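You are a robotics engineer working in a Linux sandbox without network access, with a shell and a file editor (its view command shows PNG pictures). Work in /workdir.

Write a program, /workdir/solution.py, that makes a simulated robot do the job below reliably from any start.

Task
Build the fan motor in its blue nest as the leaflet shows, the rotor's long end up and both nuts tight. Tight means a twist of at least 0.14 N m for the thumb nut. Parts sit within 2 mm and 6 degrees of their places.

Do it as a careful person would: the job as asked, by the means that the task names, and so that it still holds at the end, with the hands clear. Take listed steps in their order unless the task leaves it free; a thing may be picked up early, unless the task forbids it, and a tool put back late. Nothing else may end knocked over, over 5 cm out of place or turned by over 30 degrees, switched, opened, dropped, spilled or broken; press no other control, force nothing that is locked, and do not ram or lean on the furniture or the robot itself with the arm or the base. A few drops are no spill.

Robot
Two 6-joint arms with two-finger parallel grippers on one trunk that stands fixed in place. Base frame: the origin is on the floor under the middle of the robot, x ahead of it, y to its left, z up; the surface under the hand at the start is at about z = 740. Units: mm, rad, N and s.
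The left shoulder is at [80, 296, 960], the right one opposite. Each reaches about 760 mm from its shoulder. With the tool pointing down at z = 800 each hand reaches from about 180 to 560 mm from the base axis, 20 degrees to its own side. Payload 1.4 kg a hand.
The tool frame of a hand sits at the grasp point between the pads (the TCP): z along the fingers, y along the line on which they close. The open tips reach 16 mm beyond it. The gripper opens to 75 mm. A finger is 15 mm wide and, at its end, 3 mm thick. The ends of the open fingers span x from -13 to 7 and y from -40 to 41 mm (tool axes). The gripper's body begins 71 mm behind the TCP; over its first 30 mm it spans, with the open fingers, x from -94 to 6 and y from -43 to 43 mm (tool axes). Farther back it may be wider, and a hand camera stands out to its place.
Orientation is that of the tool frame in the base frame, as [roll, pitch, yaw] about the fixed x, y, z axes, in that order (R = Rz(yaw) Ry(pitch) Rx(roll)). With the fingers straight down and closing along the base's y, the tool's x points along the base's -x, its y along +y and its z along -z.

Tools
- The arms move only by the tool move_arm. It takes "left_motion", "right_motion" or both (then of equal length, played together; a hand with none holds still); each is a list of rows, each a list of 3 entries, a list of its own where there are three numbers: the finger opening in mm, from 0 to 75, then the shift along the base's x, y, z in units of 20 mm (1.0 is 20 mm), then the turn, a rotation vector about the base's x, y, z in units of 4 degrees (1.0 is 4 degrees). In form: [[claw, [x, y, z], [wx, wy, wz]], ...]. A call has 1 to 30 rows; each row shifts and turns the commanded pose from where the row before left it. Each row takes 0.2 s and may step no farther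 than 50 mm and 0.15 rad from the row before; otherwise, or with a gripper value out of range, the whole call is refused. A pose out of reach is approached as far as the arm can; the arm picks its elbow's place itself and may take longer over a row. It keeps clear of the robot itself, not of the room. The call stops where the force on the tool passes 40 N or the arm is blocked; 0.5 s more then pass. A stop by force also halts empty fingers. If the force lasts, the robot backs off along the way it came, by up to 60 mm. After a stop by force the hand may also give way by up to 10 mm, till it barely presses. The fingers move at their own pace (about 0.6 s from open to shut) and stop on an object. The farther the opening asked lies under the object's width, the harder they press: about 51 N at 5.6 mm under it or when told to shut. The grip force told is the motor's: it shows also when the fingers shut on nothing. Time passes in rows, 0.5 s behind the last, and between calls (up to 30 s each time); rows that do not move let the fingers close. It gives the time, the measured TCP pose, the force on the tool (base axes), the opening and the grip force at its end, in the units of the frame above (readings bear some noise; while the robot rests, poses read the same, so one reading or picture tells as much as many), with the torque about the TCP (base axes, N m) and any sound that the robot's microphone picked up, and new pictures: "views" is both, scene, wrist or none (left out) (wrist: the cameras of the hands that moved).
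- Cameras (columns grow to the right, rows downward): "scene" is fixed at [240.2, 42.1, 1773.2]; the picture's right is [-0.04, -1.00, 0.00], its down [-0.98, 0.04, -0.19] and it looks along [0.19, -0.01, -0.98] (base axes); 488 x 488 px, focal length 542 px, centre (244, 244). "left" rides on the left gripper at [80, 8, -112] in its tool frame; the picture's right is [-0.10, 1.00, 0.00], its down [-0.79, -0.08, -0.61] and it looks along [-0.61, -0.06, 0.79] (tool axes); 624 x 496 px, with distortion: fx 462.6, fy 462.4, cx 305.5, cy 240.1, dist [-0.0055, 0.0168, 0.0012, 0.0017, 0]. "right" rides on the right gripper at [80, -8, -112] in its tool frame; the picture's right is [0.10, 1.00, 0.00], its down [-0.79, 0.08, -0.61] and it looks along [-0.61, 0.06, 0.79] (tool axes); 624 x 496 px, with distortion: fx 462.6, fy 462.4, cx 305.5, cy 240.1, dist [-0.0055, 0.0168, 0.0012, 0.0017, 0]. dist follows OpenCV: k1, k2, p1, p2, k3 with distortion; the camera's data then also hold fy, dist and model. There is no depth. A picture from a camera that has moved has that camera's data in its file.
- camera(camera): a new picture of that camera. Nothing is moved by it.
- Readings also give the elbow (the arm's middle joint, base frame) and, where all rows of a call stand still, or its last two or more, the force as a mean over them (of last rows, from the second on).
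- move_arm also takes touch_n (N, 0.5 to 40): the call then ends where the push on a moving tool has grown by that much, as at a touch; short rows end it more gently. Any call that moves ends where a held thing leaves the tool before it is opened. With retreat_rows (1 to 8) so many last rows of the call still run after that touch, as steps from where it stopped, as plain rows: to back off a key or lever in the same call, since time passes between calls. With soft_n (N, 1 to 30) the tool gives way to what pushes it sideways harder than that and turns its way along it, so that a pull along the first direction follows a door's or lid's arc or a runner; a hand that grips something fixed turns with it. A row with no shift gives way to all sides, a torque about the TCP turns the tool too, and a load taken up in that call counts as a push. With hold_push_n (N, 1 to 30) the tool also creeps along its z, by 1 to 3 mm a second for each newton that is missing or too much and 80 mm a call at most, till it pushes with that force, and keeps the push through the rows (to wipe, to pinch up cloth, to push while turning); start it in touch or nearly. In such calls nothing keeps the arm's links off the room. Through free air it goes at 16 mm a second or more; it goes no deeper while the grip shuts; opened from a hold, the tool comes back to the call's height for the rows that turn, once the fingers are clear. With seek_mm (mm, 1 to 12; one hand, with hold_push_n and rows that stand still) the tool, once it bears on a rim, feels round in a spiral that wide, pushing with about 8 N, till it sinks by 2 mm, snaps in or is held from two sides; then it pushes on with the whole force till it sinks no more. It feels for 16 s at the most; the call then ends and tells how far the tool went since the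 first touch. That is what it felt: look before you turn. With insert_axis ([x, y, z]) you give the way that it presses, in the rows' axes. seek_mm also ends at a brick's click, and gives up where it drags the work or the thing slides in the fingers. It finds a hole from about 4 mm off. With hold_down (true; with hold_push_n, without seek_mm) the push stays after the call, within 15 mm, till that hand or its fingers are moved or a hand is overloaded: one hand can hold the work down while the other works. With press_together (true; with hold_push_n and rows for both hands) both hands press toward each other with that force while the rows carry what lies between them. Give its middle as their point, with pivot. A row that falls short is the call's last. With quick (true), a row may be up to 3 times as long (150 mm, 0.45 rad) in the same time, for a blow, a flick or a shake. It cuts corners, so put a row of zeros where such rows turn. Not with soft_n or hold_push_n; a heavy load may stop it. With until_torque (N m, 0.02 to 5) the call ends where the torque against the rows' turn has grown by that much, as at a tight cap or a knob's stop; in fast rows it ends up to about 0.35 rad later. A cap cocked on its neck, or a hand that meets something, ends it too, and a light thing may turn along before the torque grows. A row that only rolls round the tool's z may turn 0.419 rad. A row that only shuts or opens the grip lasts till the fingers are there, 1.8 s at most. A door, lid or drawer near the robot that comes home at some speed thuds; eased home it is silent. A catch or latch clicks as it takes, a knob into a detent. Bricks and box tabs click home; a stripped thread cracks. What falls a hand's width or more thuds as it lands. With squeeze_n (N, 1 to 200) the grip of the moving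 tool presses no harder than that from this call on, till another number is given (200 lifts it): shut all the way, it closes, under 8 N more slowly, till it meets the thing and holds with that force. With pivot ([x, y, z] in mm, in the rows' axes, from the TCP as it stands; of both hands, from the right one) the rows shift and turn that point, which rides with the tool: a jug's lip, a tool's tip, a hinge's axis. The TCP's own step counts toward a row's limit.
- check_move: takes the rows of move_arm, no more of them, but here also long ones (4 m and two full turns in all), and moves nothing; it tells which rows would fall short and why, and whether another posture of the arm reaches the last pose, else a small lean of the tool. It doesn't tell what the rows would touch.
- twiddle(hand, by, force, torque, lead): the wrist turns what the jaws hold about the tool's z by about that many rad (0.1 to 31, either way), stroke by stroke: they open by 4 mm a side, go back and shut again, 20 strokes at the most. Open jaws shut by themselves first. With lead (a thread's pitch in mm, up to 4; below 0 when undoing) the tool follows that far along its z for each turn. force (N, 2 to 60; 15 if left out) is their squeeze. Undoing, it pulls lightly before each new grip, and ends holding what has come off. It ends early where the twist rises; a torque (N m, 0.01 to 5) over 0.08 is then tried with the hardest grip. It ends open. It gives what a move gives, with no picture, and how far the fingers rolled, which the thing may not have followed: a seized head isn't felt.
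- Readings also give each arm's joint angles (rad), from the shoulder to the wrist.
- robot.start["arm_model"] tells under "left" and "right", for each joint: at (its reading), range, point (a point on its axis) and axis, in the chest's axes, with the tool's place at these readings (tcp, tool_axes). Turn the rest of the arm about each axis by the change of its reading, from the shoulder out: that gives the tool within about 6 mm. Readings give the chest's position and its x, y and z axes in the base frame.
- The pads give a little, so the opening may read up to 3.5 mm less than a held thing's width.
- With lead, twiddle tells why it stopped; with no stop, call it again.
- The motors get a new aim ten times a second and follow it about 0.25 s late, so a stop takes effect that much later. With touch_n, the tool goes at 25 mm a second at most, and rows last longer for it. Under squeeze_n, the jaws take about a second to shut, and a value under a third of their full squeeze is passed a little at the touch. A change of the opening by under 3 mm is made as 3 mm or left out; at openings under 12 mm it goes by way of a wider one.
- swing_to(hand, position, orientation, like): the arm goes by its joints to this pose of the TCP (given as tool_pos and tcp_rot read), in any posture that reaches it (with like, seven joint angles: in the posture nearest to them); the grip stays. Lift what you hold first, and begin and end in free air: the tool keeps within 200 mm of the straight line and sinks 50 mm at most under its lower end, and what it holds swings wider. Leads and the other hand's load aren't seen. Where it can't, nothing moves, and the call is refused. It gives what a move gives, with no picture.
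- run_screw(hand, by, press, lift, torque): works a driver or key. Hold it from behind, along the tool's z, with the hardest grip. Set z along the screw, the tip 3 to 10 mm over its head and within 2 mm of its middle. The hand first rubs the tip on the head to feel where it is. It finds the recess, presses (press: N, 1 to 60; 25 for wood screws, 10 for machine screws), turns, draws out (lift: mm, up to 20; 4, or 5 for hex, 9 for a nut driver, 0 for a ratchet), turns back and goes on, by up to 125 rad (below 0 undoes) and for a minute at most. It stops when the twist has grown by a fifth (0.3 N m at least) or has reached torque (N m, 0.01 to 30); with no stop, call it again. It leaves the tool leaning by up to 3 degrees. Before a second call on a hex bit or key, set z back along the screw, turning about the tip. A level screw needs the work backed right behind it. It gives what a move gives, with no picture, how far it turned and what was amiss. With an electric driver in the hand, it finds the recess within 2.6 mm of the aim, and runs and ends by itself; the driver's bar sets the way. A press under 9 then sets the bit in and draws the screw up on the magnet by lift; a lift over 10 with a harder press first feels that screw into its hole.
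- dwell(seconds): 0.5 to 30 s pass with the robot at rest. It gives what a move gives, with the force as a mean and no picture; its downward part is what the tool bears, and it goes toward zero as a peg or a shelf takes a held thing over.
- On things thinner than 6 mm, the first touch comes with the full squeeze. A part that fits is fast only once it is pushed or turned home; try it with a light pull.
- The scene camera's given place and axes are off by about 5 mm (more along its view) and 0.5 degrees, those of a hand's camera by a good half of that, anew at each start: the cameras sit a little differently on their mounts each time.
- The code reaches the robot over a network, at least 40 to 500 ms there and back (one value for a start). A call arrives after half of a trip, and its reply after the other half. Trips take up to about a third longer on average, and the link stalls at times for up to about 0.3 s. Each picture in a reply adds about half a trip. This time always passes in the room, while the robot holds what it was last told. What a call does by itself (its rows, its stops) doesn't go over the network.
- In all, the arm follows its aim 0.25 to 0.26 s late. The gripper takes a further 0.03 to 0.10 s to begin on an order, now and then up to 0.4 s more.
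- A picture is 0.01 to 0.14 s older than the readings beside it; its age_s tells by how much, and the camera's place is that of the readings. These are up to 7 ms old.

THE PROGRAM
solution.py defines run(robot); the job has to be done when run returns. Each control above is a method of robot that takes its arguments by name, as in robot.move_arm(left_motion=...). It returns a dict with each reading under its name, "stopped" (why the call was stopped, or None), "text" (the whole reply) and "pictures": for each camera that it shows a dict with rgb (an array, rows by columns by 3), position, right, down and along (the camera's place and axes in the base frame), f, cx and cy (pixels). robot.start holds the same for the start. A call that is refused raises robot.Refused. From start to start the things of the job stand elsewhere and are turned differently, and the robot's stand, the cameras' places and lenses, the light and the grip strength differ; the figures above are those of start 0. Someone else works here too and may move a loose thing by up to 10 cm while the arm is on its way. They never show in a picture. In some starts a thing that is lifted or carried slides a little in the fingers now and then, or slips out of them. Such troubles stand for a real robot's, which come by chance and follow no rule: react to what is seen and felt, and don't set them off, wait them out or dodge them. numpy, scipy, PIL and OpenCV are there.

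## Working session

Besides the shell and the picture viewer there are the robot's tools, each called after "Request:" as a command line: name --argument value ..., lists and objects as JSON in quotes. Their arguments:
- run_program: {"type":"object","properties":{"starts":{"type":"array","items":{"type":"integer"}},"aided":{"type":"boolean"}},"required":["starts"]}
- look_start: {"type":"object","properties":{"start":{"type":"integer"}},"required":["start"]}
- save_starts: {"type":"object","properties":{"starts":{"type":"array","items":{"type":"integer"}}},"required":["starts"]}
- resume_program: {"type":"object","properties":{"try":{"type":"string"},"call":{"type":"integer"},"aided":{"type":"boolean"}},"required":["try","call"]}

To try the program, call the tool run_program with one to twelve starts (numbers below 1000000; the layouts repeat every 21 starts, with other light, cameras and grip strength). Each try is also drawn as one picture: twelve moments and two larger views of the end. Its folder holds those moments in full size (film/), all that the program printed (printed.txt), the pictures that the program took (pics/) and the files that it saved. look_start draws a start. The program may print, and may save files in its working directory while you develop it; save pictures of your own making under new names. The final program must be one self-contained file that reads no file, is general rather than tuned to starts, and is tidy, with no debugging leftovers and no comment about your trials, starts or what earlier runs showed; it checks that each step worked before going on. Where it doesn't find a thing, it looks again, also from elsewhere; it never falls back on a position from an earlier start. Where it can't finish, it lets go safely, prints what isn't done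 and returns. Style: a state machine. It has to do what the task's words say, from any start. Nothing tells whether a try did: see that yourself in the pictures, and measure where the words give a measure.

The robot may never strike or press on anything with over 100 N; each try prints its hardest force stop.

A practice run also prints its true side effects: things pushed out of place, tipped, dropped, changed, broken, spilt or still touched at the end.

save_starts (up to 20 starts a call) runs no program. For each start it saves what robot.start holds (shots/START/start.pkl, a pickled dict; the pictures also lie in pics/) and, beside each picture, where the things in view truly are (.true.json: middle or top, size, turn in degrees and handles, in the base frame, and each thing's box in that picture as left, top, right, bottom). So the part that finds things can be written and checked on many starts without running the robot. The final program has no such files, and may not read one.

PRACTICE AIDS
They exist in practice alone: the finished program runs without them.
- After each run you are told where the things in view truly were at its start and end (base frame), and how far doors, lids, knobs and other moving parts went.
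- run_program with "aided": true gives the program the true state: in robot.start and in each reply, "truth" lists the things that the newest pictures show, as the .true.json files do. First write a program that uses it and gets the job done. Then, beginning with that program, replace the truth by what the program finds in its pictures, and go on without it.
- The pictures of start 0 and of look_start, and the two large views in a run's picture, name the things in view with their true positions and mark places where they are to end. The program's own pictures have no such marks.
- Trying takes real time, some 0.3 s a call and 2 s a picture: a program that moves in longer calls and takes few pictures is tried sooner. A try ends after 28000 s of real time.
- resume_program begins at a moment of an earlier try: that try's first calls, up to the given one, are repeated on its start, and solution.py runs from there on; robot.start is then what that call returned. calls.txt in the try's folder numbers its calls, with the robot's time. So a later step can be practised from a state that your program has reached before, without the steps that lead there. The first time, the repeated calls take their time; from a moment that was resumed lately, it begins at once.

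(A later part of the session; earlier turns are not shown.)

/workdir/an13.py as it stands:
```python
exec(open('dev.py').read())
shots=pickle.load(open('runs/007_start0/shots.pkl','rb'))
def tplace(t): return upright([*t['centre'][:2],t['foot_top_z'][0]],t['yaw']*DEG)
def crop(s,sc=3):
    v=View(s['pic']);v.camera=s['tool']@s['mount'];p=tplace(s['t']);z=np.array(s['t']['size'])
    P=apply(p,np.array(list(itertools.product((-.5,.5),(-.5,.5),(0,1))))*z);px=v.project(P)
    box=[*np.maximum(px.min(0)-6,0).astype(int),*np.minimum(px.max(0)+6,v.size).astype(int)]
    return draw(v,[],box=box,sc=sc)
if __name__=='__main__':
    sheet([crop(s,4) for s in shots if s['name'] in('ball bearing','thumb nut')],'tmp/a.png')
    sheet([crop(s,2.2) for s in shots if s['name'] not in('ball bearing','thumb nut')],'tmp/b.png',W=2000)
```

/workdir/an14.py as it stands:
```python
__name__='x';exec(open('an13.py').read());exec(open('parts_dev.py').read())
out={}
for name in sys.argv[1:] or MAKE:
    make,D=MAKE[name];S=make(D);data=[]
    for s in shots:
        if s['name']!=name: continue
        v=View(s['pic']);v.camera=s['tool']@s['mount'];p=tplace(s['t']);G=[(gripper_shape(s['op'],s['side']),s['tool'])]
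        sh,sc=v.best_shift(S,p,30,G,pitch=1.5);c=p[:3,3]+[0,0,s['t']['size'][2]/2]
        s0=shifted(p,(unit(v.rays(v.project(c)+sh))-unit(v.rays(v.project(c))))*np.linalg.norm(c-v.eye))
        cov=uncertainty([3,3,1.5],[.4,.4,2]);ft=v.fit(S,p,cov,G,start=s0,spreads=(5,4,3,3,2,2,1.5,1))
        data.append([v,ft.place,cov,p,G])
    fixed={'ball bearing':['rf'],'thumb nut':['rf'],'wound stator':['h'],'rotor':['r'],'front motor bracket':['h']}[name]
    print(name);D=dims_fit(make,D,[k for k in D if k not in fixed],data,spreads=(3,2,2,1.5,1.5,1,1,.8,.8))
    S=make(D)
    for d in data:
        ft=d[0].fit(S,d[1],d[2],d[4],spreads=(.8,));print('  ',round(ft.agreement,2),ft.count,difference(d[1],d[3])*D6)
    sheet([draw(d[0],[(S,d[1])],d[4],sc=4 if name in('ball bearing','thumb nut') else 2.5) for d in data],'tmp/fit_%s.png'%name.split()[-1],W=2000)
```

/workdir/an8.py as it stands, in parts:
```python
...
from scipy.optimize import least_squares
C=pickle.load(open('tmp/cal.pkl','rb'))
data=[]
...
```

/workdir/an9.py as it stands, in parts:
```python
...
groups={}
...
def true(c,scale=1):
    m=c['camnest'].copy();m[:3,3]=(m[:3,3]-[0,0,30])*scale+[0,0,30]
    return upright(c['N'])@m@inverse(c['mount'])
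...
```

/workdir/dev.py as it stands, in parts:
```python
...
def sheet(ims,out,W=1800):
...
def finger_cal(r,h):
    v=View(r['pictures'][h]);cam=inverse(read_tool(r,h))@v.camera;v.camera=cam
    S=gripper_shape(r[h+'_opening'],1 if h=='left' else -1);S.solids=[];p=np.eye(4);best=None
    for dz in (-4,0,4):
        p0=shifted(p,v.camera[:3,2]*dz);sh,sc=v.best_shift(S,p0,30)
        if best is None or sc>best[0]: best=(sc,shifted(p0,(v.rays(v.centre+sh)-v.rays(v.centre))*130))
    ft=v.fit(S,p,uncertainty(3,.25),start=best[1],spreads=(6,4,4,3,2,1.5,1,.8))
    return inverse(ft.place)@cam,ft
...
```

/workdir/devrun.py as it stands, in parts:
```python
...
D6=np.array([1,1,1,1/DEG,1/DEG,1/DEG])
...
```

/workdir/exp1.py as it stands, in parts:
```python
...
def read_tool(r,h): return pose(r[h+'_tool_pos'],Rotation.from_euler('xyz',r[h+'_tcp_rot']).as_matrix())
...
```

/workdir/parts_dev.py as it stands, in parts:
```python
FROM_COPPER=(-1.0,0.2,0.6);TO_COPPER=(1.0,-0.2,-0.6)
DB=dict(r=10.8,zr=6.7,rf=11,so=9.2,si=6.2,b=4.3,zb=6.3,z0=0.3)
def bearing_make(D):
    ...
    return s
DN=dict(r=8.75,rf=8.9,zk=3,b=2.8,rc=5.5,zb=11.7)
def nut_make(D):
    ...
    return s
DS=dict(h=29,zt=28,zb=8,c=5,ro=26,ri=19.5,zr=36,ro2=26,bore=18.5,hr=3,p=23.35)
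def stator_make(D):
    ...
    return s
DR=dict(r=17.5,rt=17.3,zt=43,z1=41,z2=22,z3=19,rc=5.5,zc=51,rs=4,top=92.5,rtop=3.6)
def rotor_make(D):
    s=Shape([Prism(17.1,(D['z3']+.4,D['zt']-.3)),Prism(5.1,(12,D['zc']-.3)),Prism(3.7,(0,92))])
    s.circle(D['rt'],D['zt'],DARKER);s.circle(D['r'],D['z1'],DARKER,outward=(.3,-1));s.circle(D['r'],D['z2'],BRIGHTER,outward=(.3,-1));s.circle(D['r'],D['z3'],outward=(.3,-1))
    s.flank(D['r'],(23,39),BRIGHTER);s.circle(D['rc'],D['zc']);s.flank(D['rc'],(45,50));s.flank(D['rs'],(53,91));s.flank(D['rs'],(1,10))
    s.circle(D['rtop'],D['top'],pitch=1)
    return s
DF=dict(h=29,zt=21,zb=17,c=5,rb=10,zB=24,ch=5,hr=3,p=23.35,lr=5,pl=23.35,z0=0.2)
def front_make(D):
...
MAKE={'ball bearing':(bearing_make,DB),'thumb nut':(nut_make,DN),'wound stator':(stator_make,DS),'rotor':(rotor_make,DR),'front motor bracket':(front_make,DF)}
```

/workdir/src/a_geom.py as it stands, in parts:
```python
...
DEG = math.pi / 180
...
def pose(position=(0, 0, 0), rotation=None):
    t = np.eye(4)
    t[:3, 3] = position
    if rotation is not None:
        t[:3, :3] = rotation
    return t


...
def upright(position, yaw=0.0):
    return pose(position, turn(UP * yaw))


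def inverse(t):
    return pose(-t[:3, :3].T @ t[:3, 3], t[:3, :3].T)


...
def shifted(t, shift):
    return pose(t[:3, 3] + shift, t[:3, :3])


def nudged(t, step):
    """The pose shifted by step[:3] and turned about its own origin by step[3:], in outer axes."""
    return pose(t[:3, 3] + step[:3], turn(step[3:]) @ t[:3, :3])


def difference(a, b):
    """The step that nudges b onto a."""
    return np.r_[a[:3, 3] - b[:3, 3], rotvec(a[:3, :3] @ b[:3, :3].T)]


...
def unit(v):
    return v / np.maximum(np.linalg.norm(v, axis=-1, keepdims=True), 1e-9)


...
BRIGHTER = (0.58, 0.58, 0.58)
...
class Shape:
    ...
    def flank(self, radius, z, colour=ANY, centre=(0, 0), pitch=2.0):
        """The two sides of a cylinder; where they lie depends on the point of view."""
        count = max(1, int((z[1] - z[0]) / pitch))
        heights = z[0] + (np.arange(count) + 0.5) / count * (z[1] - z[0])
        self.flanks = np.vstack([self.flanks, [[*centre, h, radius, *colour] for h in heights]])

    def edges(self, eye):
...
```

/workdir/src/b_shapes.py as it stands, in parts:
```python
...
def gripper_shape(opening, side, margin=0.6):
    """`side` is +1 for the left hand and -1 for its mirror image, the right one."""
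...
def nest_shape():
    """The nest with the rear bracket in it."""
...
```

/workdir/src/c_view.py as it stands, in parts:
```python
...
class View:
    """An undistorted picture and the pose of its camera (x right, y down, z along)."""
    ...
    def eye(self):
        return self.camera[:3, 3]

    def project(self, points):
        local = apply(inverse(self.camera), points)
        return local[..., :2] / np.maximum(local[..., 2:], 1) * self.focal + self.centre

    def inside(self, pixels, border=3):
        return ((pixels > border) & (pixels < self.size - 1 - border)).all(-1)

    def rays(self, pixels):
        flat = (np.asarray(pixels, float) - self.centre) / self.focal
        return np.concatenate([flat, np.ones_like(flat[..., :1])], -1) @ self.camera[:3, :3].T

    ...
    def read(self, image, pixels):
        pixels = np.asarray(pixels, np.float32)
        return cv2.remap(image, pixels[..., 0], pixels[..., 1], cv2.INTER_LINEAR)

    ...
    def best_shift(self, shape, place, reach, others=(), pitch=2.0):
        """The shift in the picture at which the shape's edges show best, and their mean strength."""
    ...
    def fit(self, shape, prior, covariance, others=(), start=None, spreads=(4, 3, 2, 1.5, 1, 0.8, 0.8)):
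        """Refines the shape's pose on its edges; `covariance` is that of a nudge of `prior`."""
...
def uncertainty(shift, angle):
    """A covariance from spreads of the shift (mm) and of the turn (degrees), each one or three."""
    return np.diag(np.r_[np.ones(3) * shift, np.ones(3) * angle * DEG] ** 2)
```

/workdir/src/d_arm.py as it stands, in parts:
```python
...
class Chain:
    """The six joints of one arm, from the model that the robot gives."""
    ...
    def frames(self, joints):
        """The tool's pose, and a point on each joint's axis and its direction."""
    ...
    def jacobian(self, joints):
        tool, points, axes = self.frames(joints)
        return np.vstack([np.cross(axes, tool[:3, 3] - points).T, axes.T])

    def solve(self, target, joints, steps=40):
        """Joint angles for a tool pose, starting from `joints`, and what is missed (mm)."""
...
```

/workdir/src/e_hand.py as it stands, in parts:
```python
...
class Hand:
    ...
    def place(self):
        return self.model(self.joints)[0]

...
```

View /workdir/tmp/a.png

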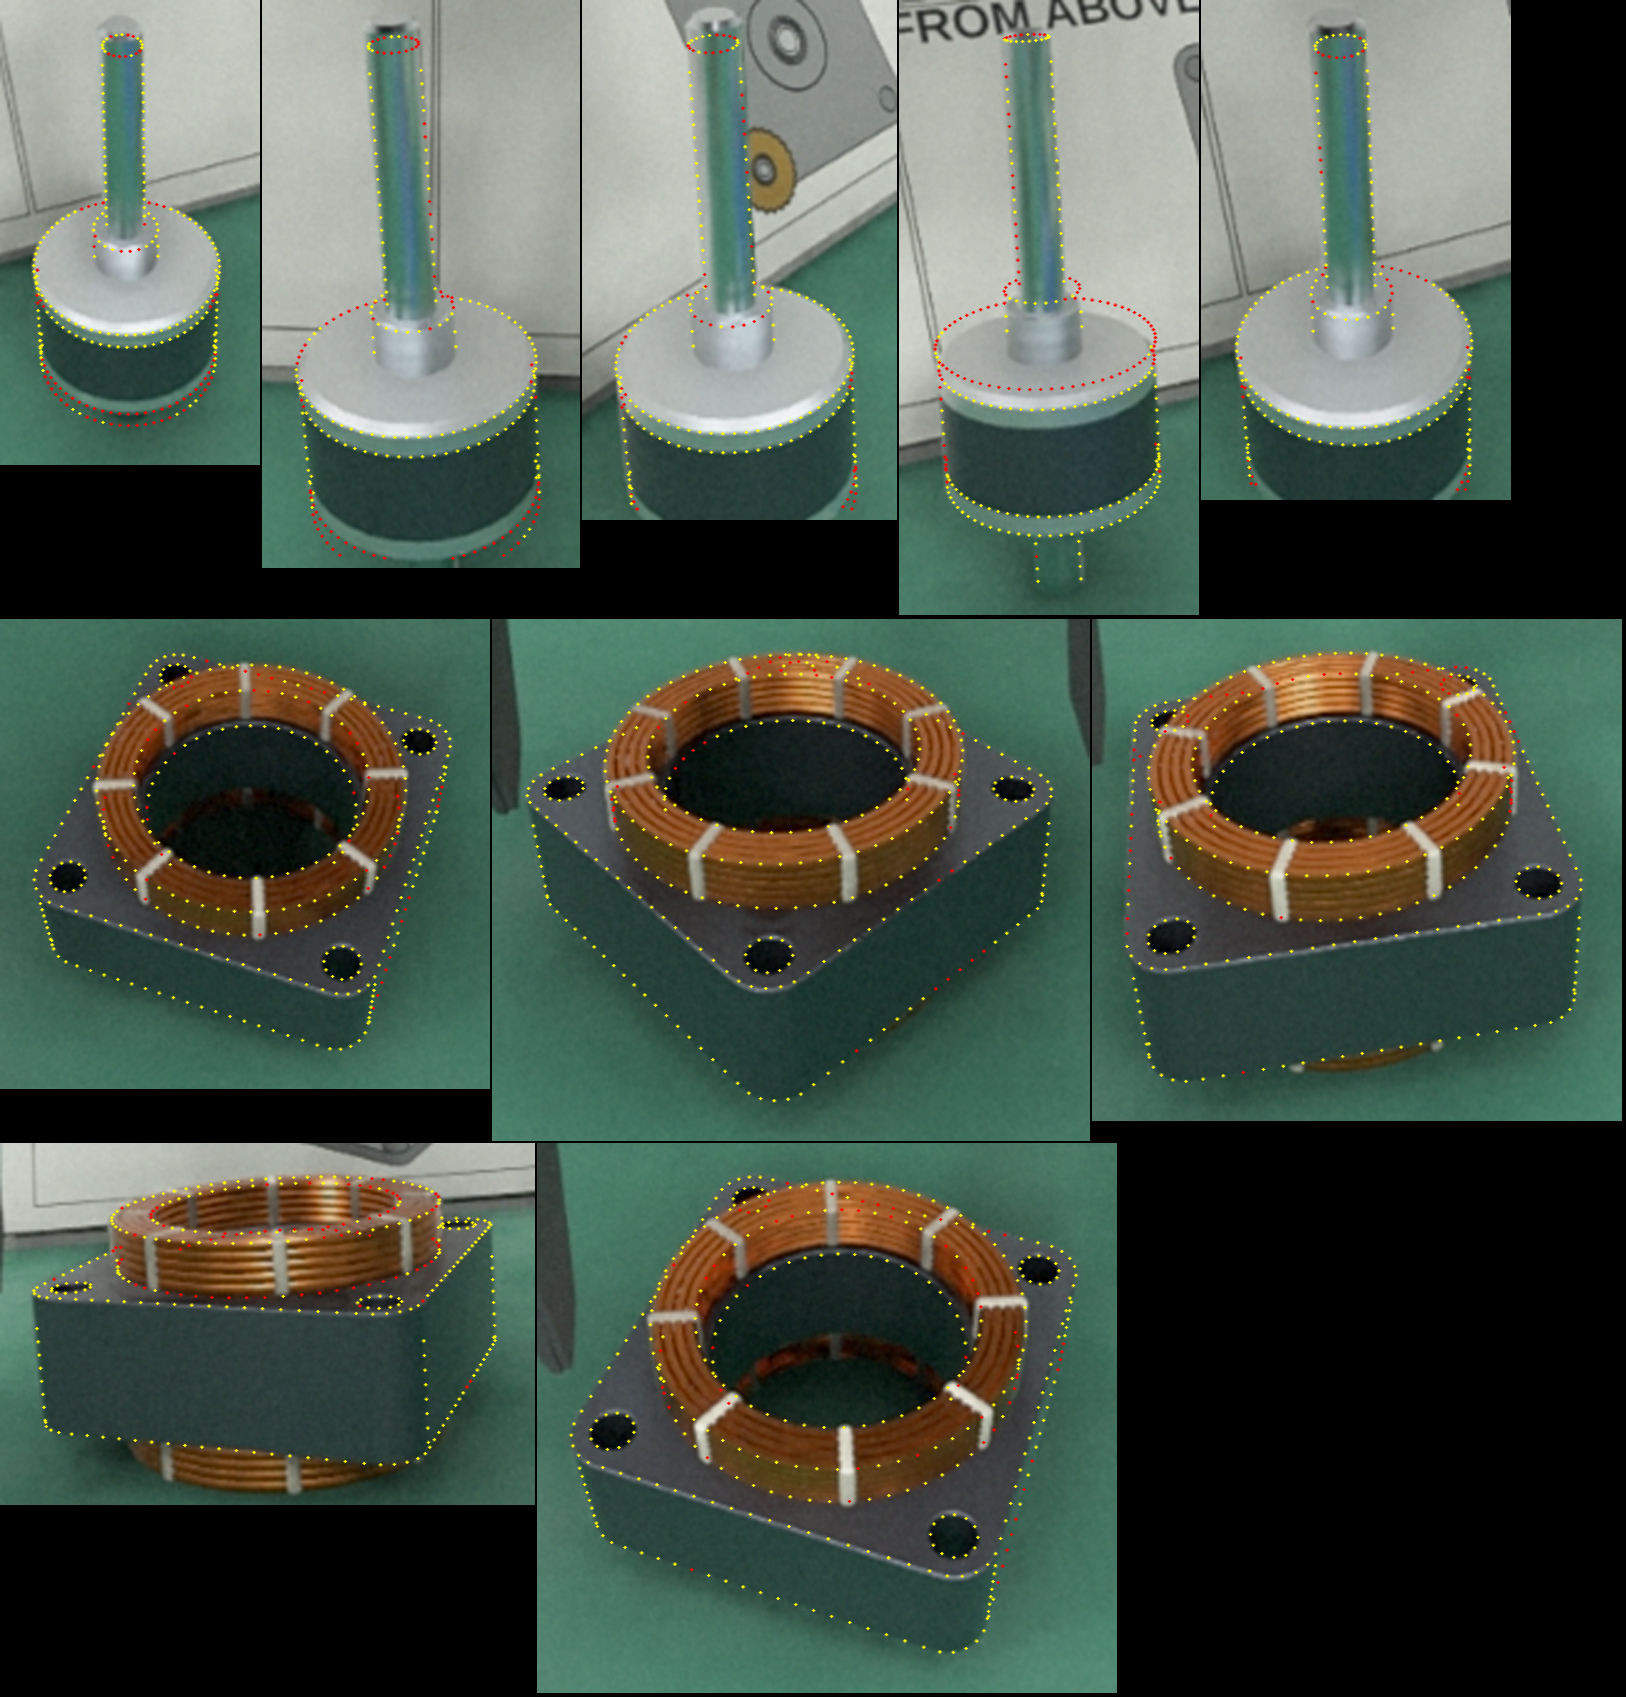

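```bash
cd /workdir && cat > an15.py <<'E'
__name__='x';exec(open('an9.py').read())
import copy
def model2(c,x,use):
    ch=c['ch'];dq=x[:6].copy()
    if 'g' in use: dq+=x[6:12]*c['tau']
    if 'b' in use: dq+=x[12:18]*np.tanh((c['q']-c['qc'])/0.005)
    q=c['q']+dq
    T,P,A=ch.frames(q)
    if 'L' in use: T=shifted(T,x[30]*unit(P[2]-P[1])+x[31]*unit(P[3]-P[2]))
    if 'G' in use: dqq=x[32:38]*(q-ch.zero); T=nudged(T,ch.jacobian(q)@dqq)
    if 't' in use: T=T@nudged(np.eye(4),x[18:24])
    if 'B' in use: T=nudged(pose(ch.points[0]),x[24:30])@pose(-ch.points[0])@T
    if 'R' in use: T=nudged(pose(ch.points[0]),np.r_[0,0,0,x[27:30]])@pose(-ch.points[0])@T
    return T
pri=np.r_[pri,2,2,np.ones(6)*.01]
for use in ['gb','gbt','gbtR','gbtL','gbtG','gbtB']:
  for scale in (1,1.008,1.015):
    R=[];X=[];cost=0
    for k,G in groups.items():
        def res(x): return np.r_[np.concatenate([difference(true(c,scale),model2(c,x,use))*[3,3,3,600,600,600] for c in G]),x/pri]
        r=least_squares(res,np.zeros(38),x_scale=pri,max_nfev=4);R.append((r.fun[:-38].reshape(-1,6)/[3,3,3,600,600,600]*D6));X.append(r.x);cost+=2*r.cost
    print(use,scale,round(cost),np.vstack(R).std(0),flush=True)
    if use=='gbtB':
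        for k,x in zip(groups,X): print('  ',k,x[:6]/DEG,x[6:12]*1e3,x[18:24]*D6,x[24:30]*D6)
print(D)
E
python an15.py
```

```text
005_start0 left noise cam-vs-tool [0.19 0.11 0.09 0.04 0.05 0.03] fk-vs-tool [ 0.08  0.3  -0.03  0.01 -0.    0.  ] [0.16 0.27 0.23 0.06 0.06 0.04]
005_start0 right noise cam-vs-tool [0.16 0.24 0.18 0.05 0.06 0.03] fk-vs-tool [-0.06  0.33 -0.06  0.01 -0.01  0.  ] [0.31 0.25 0.4  0.06 0.06 0.05]
005_start2 left noise cam-vs-tool [0.19 0.13 0.12 0.04 0.07 0.04] fk-vs-tool [ 0.04 -0.15  0.04  0.01 -0.    0.  ] [0.24 0.31 0.3  0.05 0.06 0.07]
005_start2 right noise cam-vs-tool [0.19 0.19 0.15 0.08 0.05 0.04] fk-vs-tool [-0.04  0.    0.    0.02  0.   -0.01] [0.25 0.24 0.33 0.06 0.06 0.03]
005_start4 left noise cam-vs-tool [0.12 0.15 0.16 0.04 0.05 0.03] fk-vs-tool [-0.19 -0.04 -0.04  0.    0.03 -0.04] [0.27 0.22 0.24 0.05 0.03 0.09]
005_start4 right noise cam-vs-tool [0.16 0.22 0.18 0.03 0.04 0.03] fk-vs-tool [ 0.05 -0.01  0.07  0.01  0.   -0.02] [0.17 0.26 0.38 0.05 0.05 0.05]
gb 1 3651 [1.21 1.43 0.77 0.2  0.2  0.14]
gb 1.008 2473 [0.96 1.01 0.81 0.19 0.18 0.12]
gb 1.015 2169 [0.9  0.79 0.86 0.2  0.18 0.11]
gbt 1 1377 [0.67 0.66 0.78 0.13 0.12 0.11]
gbt 1.008 1396 [0.66 0.65 0.81 0.14 0.12 0.11]
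gbt 1.015 1470 [0.67 0.65 0.86 0.14 0.12 0.11]
gbtR 1 954 [0.62 0.58 0.5  0.12 0.1  0.1 ]
gbtR 1.008 918 [0.6  0.57 0.46 0.12 0.1  0.1 ]
gbtR 1.015 938 [0.6  0.58 0.46 0.12 0.11 0.09]
gbtL 1 1007 [0.56 0.51 0.77 0.09 0.09 0.1 ]
gbtL 1.008 975 [0.52 0.49 0.77 0.09 0.09 0.1 ]
gbtL 1.015 989 [0.5  0.47 0.8  0.09 0.1  0.1 ]
gbtG 1 1016 [0.49 0.49 0.72 0.11 0.11 0.12]
gbtG 1.008 1003 [0.47 0.49 0.73 0.11 0.11 0.11]
gbtG 1.015 1017 [0.46 0.49 0.74 0.11 0.12 0.11]
gbtB 1 496 [0.47 0.41 0.38 0.06 0.06 0.07]
   ('005_start0', 'left') [ 0.54 -0.56  1.57  4.06  0.73 -0.1 ] [-0.    0.97 -7.39 19.13  2.57 -0.07] [-2.69  0.4   0.36 -0.04 -0.03 -0.02] [13.52  2.76 -8.98 -0.14 -0.49 -0.14]
   ('005_start0', 'right') [-0.27  0.35 -0.67  1.12  0.08  0.88] [0.   0.57 0.96 1.98 1.64 0.1 ] [-2.5   0.55 -2.23 -0.04 -0.24  0.16] [ 0.95  1.55 -2.46 -0.67 -0.63 -0.07]
   ('005_start2', 'left') [-0.01  0.31 -2.53 -0.41 -0.52 -0.67] [0.   0.57 6.81 4.02 9.82 0.02] [-2.5  -0.02 -1.38 -0.06  0.06  0.17] [-3.29  1.18 -3.55  0.02 -0.72  0.  ]
   ('005_start2', 'right') [ 0.02  0.45 -1.6   1.79 -0.32  0.49] [-0.   -0.18  5.26 -1.25 13.16 -0.01] [-2.28  0.36  0.17  0.11 -0.09  0.08] [ 6.53 -2.81 -1.16 -0.58 -0.53  0.01]
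   ('005_start4', 'left') [-0.49 -0.13 -1.25  1.21 -1.15  0.7 ] [0.   0.51 3.15 8.63 5.27 0.05] [-2.88 -0.    0.08 -0.09 -0.24 -0.17] [ 2.75  0.74 -1.35  0.84 -0.27  0.12]
   ('005_start4', 'right') [-0.31 -0.54 -1.05  2.32 -0.93  1.59] [-0.    0.54  3.74 11.48  9.9  -0.09] [-3.15  0.4  -1.36  0.2  -0.25  0.35] [ 9.39 -1.95 -7.13 -0.57 -0.62 -0.08]
gbtB 1.008 441 [0.43 0.39 0.35 0.06 0.06 0.07]
   ('005_start0', 'left') [ 0.53 -0.63  2.02  3.97  0.69 -0.09] [ 0.    1.04 -8.67 19.49  2.08 -0.06] [-1.4   0.3  -0.73 -0.03 -0.04 -0.01] [13.48  3.06 -7.58 -0.06 -0.45 -0.13]
   ('005_start0', 'right') [-0.28  0.2  -0.23  1.07 -0.02  0.9 ] [0.   0.71 0.12 1.9  2.92 0.11] [-0.98  0.62 -3.18 -0.06 -0.24  0.16] [ 1.34  1.47 -1.38 -0.74 -0.74 -0.07]
   ('005_start2', 'left') [-0.    0.17 -2.05 -0.5  -0.58 -0.64] [ 0.    0.74  5.55  4.96 10.47  0.02] [-1.16 -0.13 -2.5  -0.06  0.07  0.17] [-3.07  1.51 -2.37  0.08 -0.74  0.  ]
   ('005_start2', 'right') [ 0.04  0.14 -1.17  1.68 -0.36  0.52] [-0.    0.11  4.45 -0.99 13.38 -0.01] [-0.96  0.4  -0.65  0.11 -0.09  0.09] [ 6.82 -3.12  0.17 -0.64 -0.54  0.01]
   ('005_start4', 'left') [-0.49 -0.23 -0.96  1.17 -1.21  0.72] [0.   0.61 2.22 9.51 4.95 0.04] [-1.45 -0.08 -0.92 -0.09 -0.24 -0.17] [ 2.81  1.15 -0.22  0.92 -0.27  0.12]
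   ('005_start4', 'right') [-0.29 -0.77 -0.63  2.28 -0.89  1.61] [ 0.    0.9   2.28 11.95  8.78 -0.1 ] [-1.83  0.41 -2.3   0.2  -0.24  0.36] [ 9.2  -2.34 -5.76 -0.57 -0.54 -0.07]
gbtB 1.015 437 [0.41 0.39 0.36 0.06 0.06 0.07]
   ('005_start0', 'left') [ 0.53 -0.69  2.41  3.9   0.64 -0.09] [-0.    1.1  -9.81 19.82  1.68 -0.05] [-0.27  0.21 -1.68 -0.02 -0.05 -0.  ] [13.44  3.32 -6.37  0.01 -0.42 -0.13]
   ('005_start0', 'right') [-0.28  0.07  0.15  1.02 -0.11  0.93] [ 0.    0.83 -0.62  1.84  4.02  0.11] [ 0.35  0.68 -4.01 -0.07 -0.25  0.16] [ 1.69  1.4  -0.42 -0.8  -0.83 -0.07]
   ('005_start2', 'left') [ 0.01  0.04 -1.62 -0.58 -0.62 -0.61] [ 0.    0.89  4.45  5.79 11.04  0.01] [ 0.01 -0.23 -3.48 -0.06  0.08  0.18] [-2.88  1.79 -1.34  0.13 -0.76 -0.  ]
   ('005_start2', 'right') [ 0.05 -0.12 -0.78  1.58 -0.4   0.55] [ 0.    0.37  3.74 -0.74 13.58 -0.  ] [ 0.2   0.44 -1.37  0.1  -0.09  0.09] [ 7.07 -3.38  1.34 -0.69 -0.54  0.01]
   ('005_start4', 'left') [-0.49 -0.31 -0.71  1.14 -1.26  0.74] [-0.    0.71  1.42 10.28  4.68  0.03] [-0.2  -0.16 -1.79 -0.09 -0.24 -0.17] [ 2.86  1.5   0.77  0.99 -0.26  0.12]
   ('005_start4', 'right') [-0.27 -0.96 -0.26  2.25 -0.85  1.62] [-0.    1.21  1.01 12.37  7.87 -0.11] [-0.67  0.42 -3.13  0.19 -0.24  0.36] [ 9.03 -2.67 -4.55 -0.57 -0.48 -0.07]
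{'bx': np.float64(42.803617047722064), 'by': np.float64(56.52043268414962), 'bz': np.float64(7.892314658188345), 'wo': np.float64(41.17454799571199), 'wz': np.float64(17.24223266052598), 'wi': np.float64(30.048564985768113), 'pl': 29, 'plz': np.float64(14.120505814044819), 'plz2': np.float64(14.228609470616592), 'hr': np.float64(4.887341262564846), 'ro': np.float64(14.275406974500518), 'ri': np.float64(11.576417937825227), 'rz': np.float64(17.526543993629012), 'pp': 23, 'pr': np.float64(4.990720798034217), 'pz': 30, 'sr': 2.2, 'tr': np.float64(2.509798157368464), 'tz': np.float64(66.3485505159632), 'ur': np.float64(1.6573889765239038), 'b0': np.float64(1.517281088573095)}
```

```bash
cd /workdir && python - <<'E'
import re
s=open('parts_dev.py').read()
s=s.replace("DB=dict(r=10.8,zr=6.7,rf=11,so=9.2,si=6.2,b=4.3,zb=6.3,z0=0.3)","DB=dict(r=11.15,zr=6.56,rf=11,so=9.12,si=6.24,b=3.98,zb=6.29,z0=-0.1)")
s=s.replace("DN=dict(r=8.75,rf=8.9,zk=3,b=2.8,rc=5.5,zb=11.7)","DN=dict(r=9.04,rf=8.9,zk=3.8,b=2.78,rc=5.5,zb=11.87)")
s=s.replace("DS=dict(h=29,zt=28,zb=8,c=5,ro=26,ri=19.5,zr=36,ro2=26,bore=18.5,hr=3,p=23.35)","DS=dict(h=29,zt=28,zb=7.9,c=5.7,ro=25.57,ri=19.5,zr=35.8,ro2=25.24,bore=17.9,hr=2.9,p=23.53)")
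s=s.replace("DF=dict(h=29,zt=21,zb=17,c=5,rb=10,zB=24,ch=5,hr=3,p=23.35,lr=5,pl=23.35,z0=0.2)","DF=dict(h=29,zt=20,zb=16.06,c=6.27,rb=11.84,zB=23.54,ch=5.03,hr=2.83,p=23.13,lr=5.47,pl=23.16,z0=0)")
s=s.replace("DR=dict(r=17.5,rt=17.3,zt=43,z1=41,z2=22,z3=19,rc=5.5,zc=51,rs=4,top=92.5,rtop=3.6)","DR=dict(r=17.5,rt=17.5,zt=39,z1=36,z2=21.5,z3=18.5,rc=5.9,zc=48,rs=3.8,top=92.5,rtop=3.5)")
s=s.replace("s.flank(D['r'],(23,39),BRIGHTER)","s.flank(D['r'],(23,35),BRIGHTER)").replace("s.flank(D['rc'],(45,50));s.flank(D['rs'],(53,91))","s.flank(D['rc'],(42,47));s.flank(D['rs'],(50,91))")
open('parts_dev.py','w').write(s)
E
cat > an16.py <<'E'
exec(open('dev.py').read());exec(open('parts_dev.py').read())
from scipy.optimize import least_squares
def tplace(t): return upright([*t['centre'][:2],t['foot_top_z'][0]],t['yaw']*DEG)
C=pickle.load(open('tmp/cal.pkl','rb'));NS=nest_shape();obs=[]
SH={k:m(D) for k,(m,D) in MAKE.items()}
for c in C:
    n=c['run'].split('start')[1];things={}
    for f in glob.glob(f'shots/{n}/pics/*.true.json'):
        for t in json.load(open(f))['things']: things[(t['name'],*t['centre'])]=t
    v=View(c['r']['pictures'][c['h']]);v.camera=c['T']@c['mount'];G=[(gripper_shape(75,1 if c['h']=='left' else -1),c['T'])]
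    ft=v.fit(NS,c['place'],uncertainty(30,10),G,spreads=(3,2,1.5,1,.8,.8))
    W=upright(c['N'])@inverse(ft.place);v.camera=W@v.camera;G=[(G[0][0],W@c['T']),(NS,upright(c['N']))]
    for k,t in things.items():
        if t['name'] not in SH or t['name']=='rotor': continue
        p=tplace(t);S=SH[t['name']];full=len(v.edges(S,p)[0]);vis=len(v.edges(S,p,G)[0])
        if not v.inside(v.project(p[:3,3]),25) or vis<0.8*full or vis<40: continue
        cc=p[:3,3]+[0,0,t['size'][2]/2];sh,sc=v.best_shift(S,p,10,G,pitch=1)
        s0=shifted(p,(unit(v.rays(v.project(cc)+sh))-unit(v.rays(v.project(cc))))*np.linalg.norm(cc-v.eye))
        f2=v.fit(S,p,uncertainty(10,[.1,.1,2]),G,start=s0,spreads=(2,1.5,1,1,.8,.8))
        if f2.agreement>.7: obs.append(dict(key=(n,*k),name=t['name'],eye=v.eye-c['N'],seen=f2.place[:3,3]+[0,0,t['size'][2]*.75]-v.eye,true=p[:3,3]+[0,0,t['size'][2]*.75]-c['N']))
pickle.dump(obs,open('tmp/obs.pkl','wb'))
keys=sorted({o['key'] for o in obs});names=sorted({o['name'] for o in obs})
print([(k,sum(o['key']==k for o in obs)) for k in keys])
def res(x):
    r=[]
    for o in obs:
        eye=(o['eye']-[0,0,29])*x[0]+[0,0,29+x[1]];i=keys.index(o['key']);d=o['true']+np.r_[x[10+2*i:12+2*i],0]-eye
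        r+=[(unit(d)-unit(o['seen']))*462/.7,[(np.linalg.norm(o['seen'])*x[2+names.index(o['name'])]/np.linalg.norm(d)-1)/.005]]
    return np.r_[np.concatenate(r),x[10:]/.3,(x[2:10]-1)/.1]
r=least_squares(res,np.r_[1,0,np.ones(8),np.zeros(2*len(keys))],loss='soft_l1')
sd=np.sqrt(np.diag(np.linalg.inv(r.jac.T@r.jac)));np.set_printoptions(precision=4)
print(names,r.x[:6],sd[:6],r.fun.std(),len(obs))
E
python an16.py
```

```text
[(('0', 'ball bearing', 375.0, 290.0, 743.0), 1), (('0', 'ball bearing', 471.0, 242.0, 743.0), 11), (('0', 'front motor bracket', 454.0, -231.0, 752.0), 1), (('0', 'thumb nut', 513.0, -36.0, 746.0), 11), (('0', 'thumb nut', 640.0, 85.0, 746.0), 18), (('0', 'wound stator', 564.0, 305.0, 758.0), 7), (('2', 'ball bearing', 451.0, 244.0, 743.0), 4), (('2', 'ball bearing', 653.0, -1.0, 743.0), 17), (('2', 'front motor bracket', 400.0, -45.0, 752.0), 5), (('2', 'thumb nut', 461.0, 170.0, 746.0), 9), (('2', 'thumb nut', 542.0, -231.0, 746.0), 3), (('2', 'wound stator', 550.0, 179.0, 758.0), 13), (('4', 'ball bearing', 394.0, -120.0, 743.0), 3), (('4', 'ball bearing', 458.0, 155.0, 743.0), 5), (('4', 'thumb nut', 336.0, -56.0, 746.0), 2), (('4', 'thumb nut', 449.0, -50.0, 746.0), 12), (('4', 'wound stator', 564.0, 141.0, 758.0), 13)]
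['ball bearing', 'front motor bracket', 'thumb nut', 'wound stator'] [0.9942 0.9062 0.994  1.0049 0.9924 0.9912] [0.0009 0.085  0.0013 0.0023 0.0012 0.0013] 0.5664827417151136 135
```

```bash
cd /workdir && python - <<'E'
s=open('an14.py').read()
s=s.replace("'rotor':['r']","'rotor':['r','z3']")
open('an14.py','w').write(s)
s=open('parts_dev.py').read()
s=s.replace("zt=39,z1=36,z2=21.5,z3=18.5,rc=5.9,zc=48,","zt=38.5,z1=35.5,z2=20.5,z3=17.5,rc=5.9,zc=47,")
open('parts_dev.py','w').write(s)
E
python an14.py rotor; python - <<'E'
exec(open('/workdir/dev.py').read())
sheet([cv2.imread(f'/workdir/tmp/fit_{n}.png') for n in ('rotor','bearing','nut')],'/workdir/tmp/a.png',W=10)
E
```

```text
rotor
rt=17.86(0.03)  zt=37.75(0.06)  z1=34.49(0.05)  z2=20.54(0.05)  rc=6.15(0.03)  zc=46.40(0.07)  rs=3.67(0.02)  top=90.57(0.11)  rtop=3.82(0.06)
   0.78 266 [ 17.87 -12.55   4.28   0.68  -0.45   0.12]
   0.83 264 [ 4.37 -0.3   5.    0.32  0.03 -0.01]
   0.86 223 [ 4.07 -2.12  3.92  0.19 -0.06 -0.  ]
   0.73 270 [ 2.23  1.7   3.43  0.49 -0.14 -0.01]
   0.56 214 [13.14 -9.03  3.77  0.51 -0.15  0.01]
```

View /workdir/tmp/a.png

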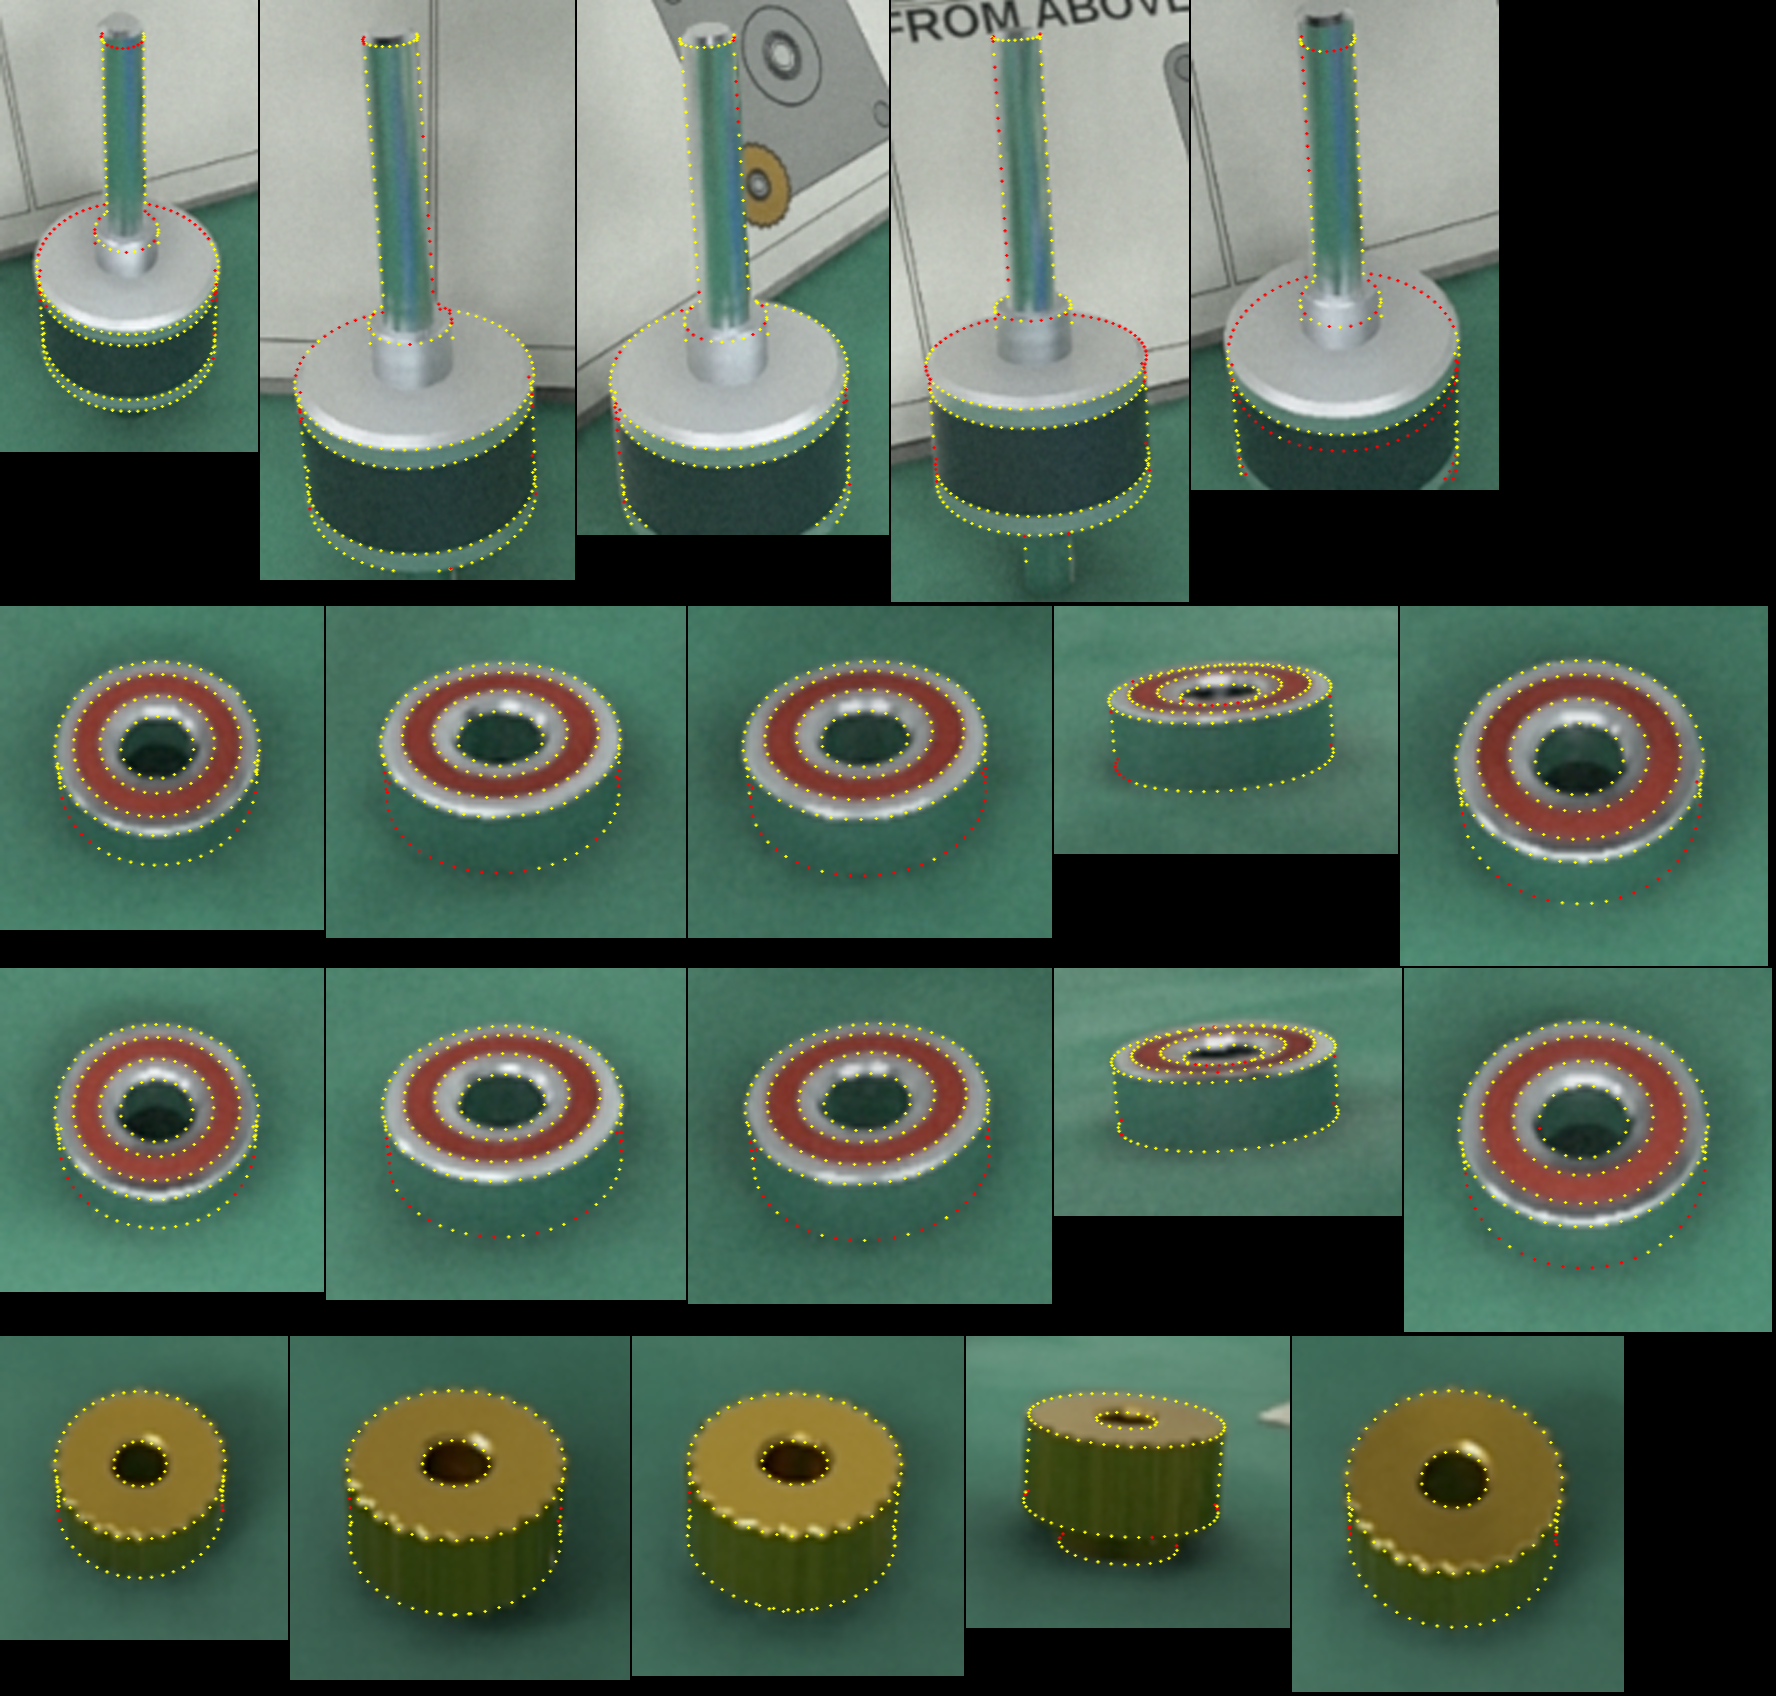

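```bash
cd /workdir && cat > an17.py <<'E'
__name__='x';exec(open('an13.py').read())
st=pickle.load(open('shots/0/start.pkl','rb'))
for s in shots[:20]:
    v=View(s['pic']);ch=Chain(st,'left')
    v0=View(st['pictures']['left']);M=inverse(read_tool(st,'left'))@v0.camera
    T=v.camera@inverse(M)
    print(s['name'],difference(s['tool'],T)*D6,ch.solve(T,np.array([0,.8,1.2,.6,1.57,0]))[0],s['pic']['age_s'])
E
python an17.py; tail -32 runs/007_start0/calls.txt | head -16
```

```text
ball bearing [-0.1   3.14  2.64  1.14  2.91 -0.72] [0.03 0.41 2.08 0.6  1.55 0.01] 0.1
ball bearing [-0.87  4.95 -2.95  1.33  3.3  -0.23] [0.09 0.24 2.44 0.06 1.76 0.54] 0.099
ball bearing [-0.69  2.52 -2.72  1.18  2.93 -0.36] [-0.03  0.25  2.44  0.06  1.34 -0.51] 0.096
ball bearing [ 3.01  4.6  -7.42  1.09  3.11  0.03] [ 0.04  0.2   2.97 -0.87  1.56  0.02] 0.104
ball bearing [-0.35  3.82  0.96  1.15  2.87 -0.43] [0.03 0.43 2.16 0.35 1.56 0.02] 0.103
ball bearing [-0.35  3.62  3.07  1.45  2.77 -0.64] [0.14 0.73 1.53 0.82 1.56 0.01] 0.103
ball bearing [-1.09  6.17 -2.91  1.6   3.16 -0.28] [0.19 0.54 1.97 0.23 1.77 0.53] 0.111
ball bearing [-0.83  3.29 -2.29  1.55  2.81 -0.35] [ 0.11  0.53  1.99  0.21  1.36 -0.49] 0.088
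ball bearing [ 2.11  5.26 -7.76  1.39  3.1   0.01] [ 0.14  0.42  2.55 -0.67  1.56  0.01] 0.097
ball bearing [-0.73  5.1   0.93  1.7   2.73 -0.41] [0.14 0.73 1.63 0.58 1.55 0.01] 0.105
wound stator [-0.35  2.71  4.46  1.07  2.96 -0.52] [-0.01  1.14  0.73  1.22  1.55  0.01] 0.112
wound stator [-1.67  3.21 -1.81  1.12  3.4  -0.32] [0.03 0.79 1.45 0.5  1.76 0.51] 0.087
wound stator [-1.33  0.28 -1.56  1.13  3.06 -0.39] [-0.04  0.78  1.47  0.49  1.35 -0.49] 0.098
wound stator [ 0.41  2.67 -7.91  0.95  3.44  0.02] [-0.02  0.55  2.15 -0.41  1.55  0.01] 0.096
wound stator [-0.56  2.78  2.14  1.11  2.95 -0.36] [-0.01  1.07  0.93  0.94  1.55  0.01] 0.105
rotor [-0.88  4.21 -3.3   1.89  2.94 -0.16] [0.23 1.23 0.32 1.06 1.55 0.02] 0.109
rotor [-0.75  5.87 -5.23  2.02  3.32 -0.03] [0.31 1.08 0.8  0.62 1.9  0.48] 0.084
rotor [-1.16  1.78 -5.23  1.63  3.03 -0.12] [ 0.16  1.06  0.83  0.6   1.22 -0.45] 0.094
rotor [-0.41  5.23 -9.12  1.78  3.36  0.1 ] [0.22 0.79 1.45 0.06 1.55 0.01] 0.103
rotor [-0.39  5.27 -5.01  1.73  3.04 -0.09] [0.24 1.21 0.5  0.8  1.56 0.01] 0.111
19 38.7 s move_arm
20 40.4 s move_arm
21 42.2 s move_arm
22 44.2 s move_arm
23 46.7 s move_arm
24 48.5 s move_arm
25 50.6 s move_arm
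26 52.1 s move_arm
27 54.2 s move_arm
28 56.0 s move_arm
29 58.5 s move_arm
30 60.4 s move_arm
31 62.0 s move_arm
32 65.6 s move_arm
33 69.1 s move_arm
34 71.1 s move_arm
```

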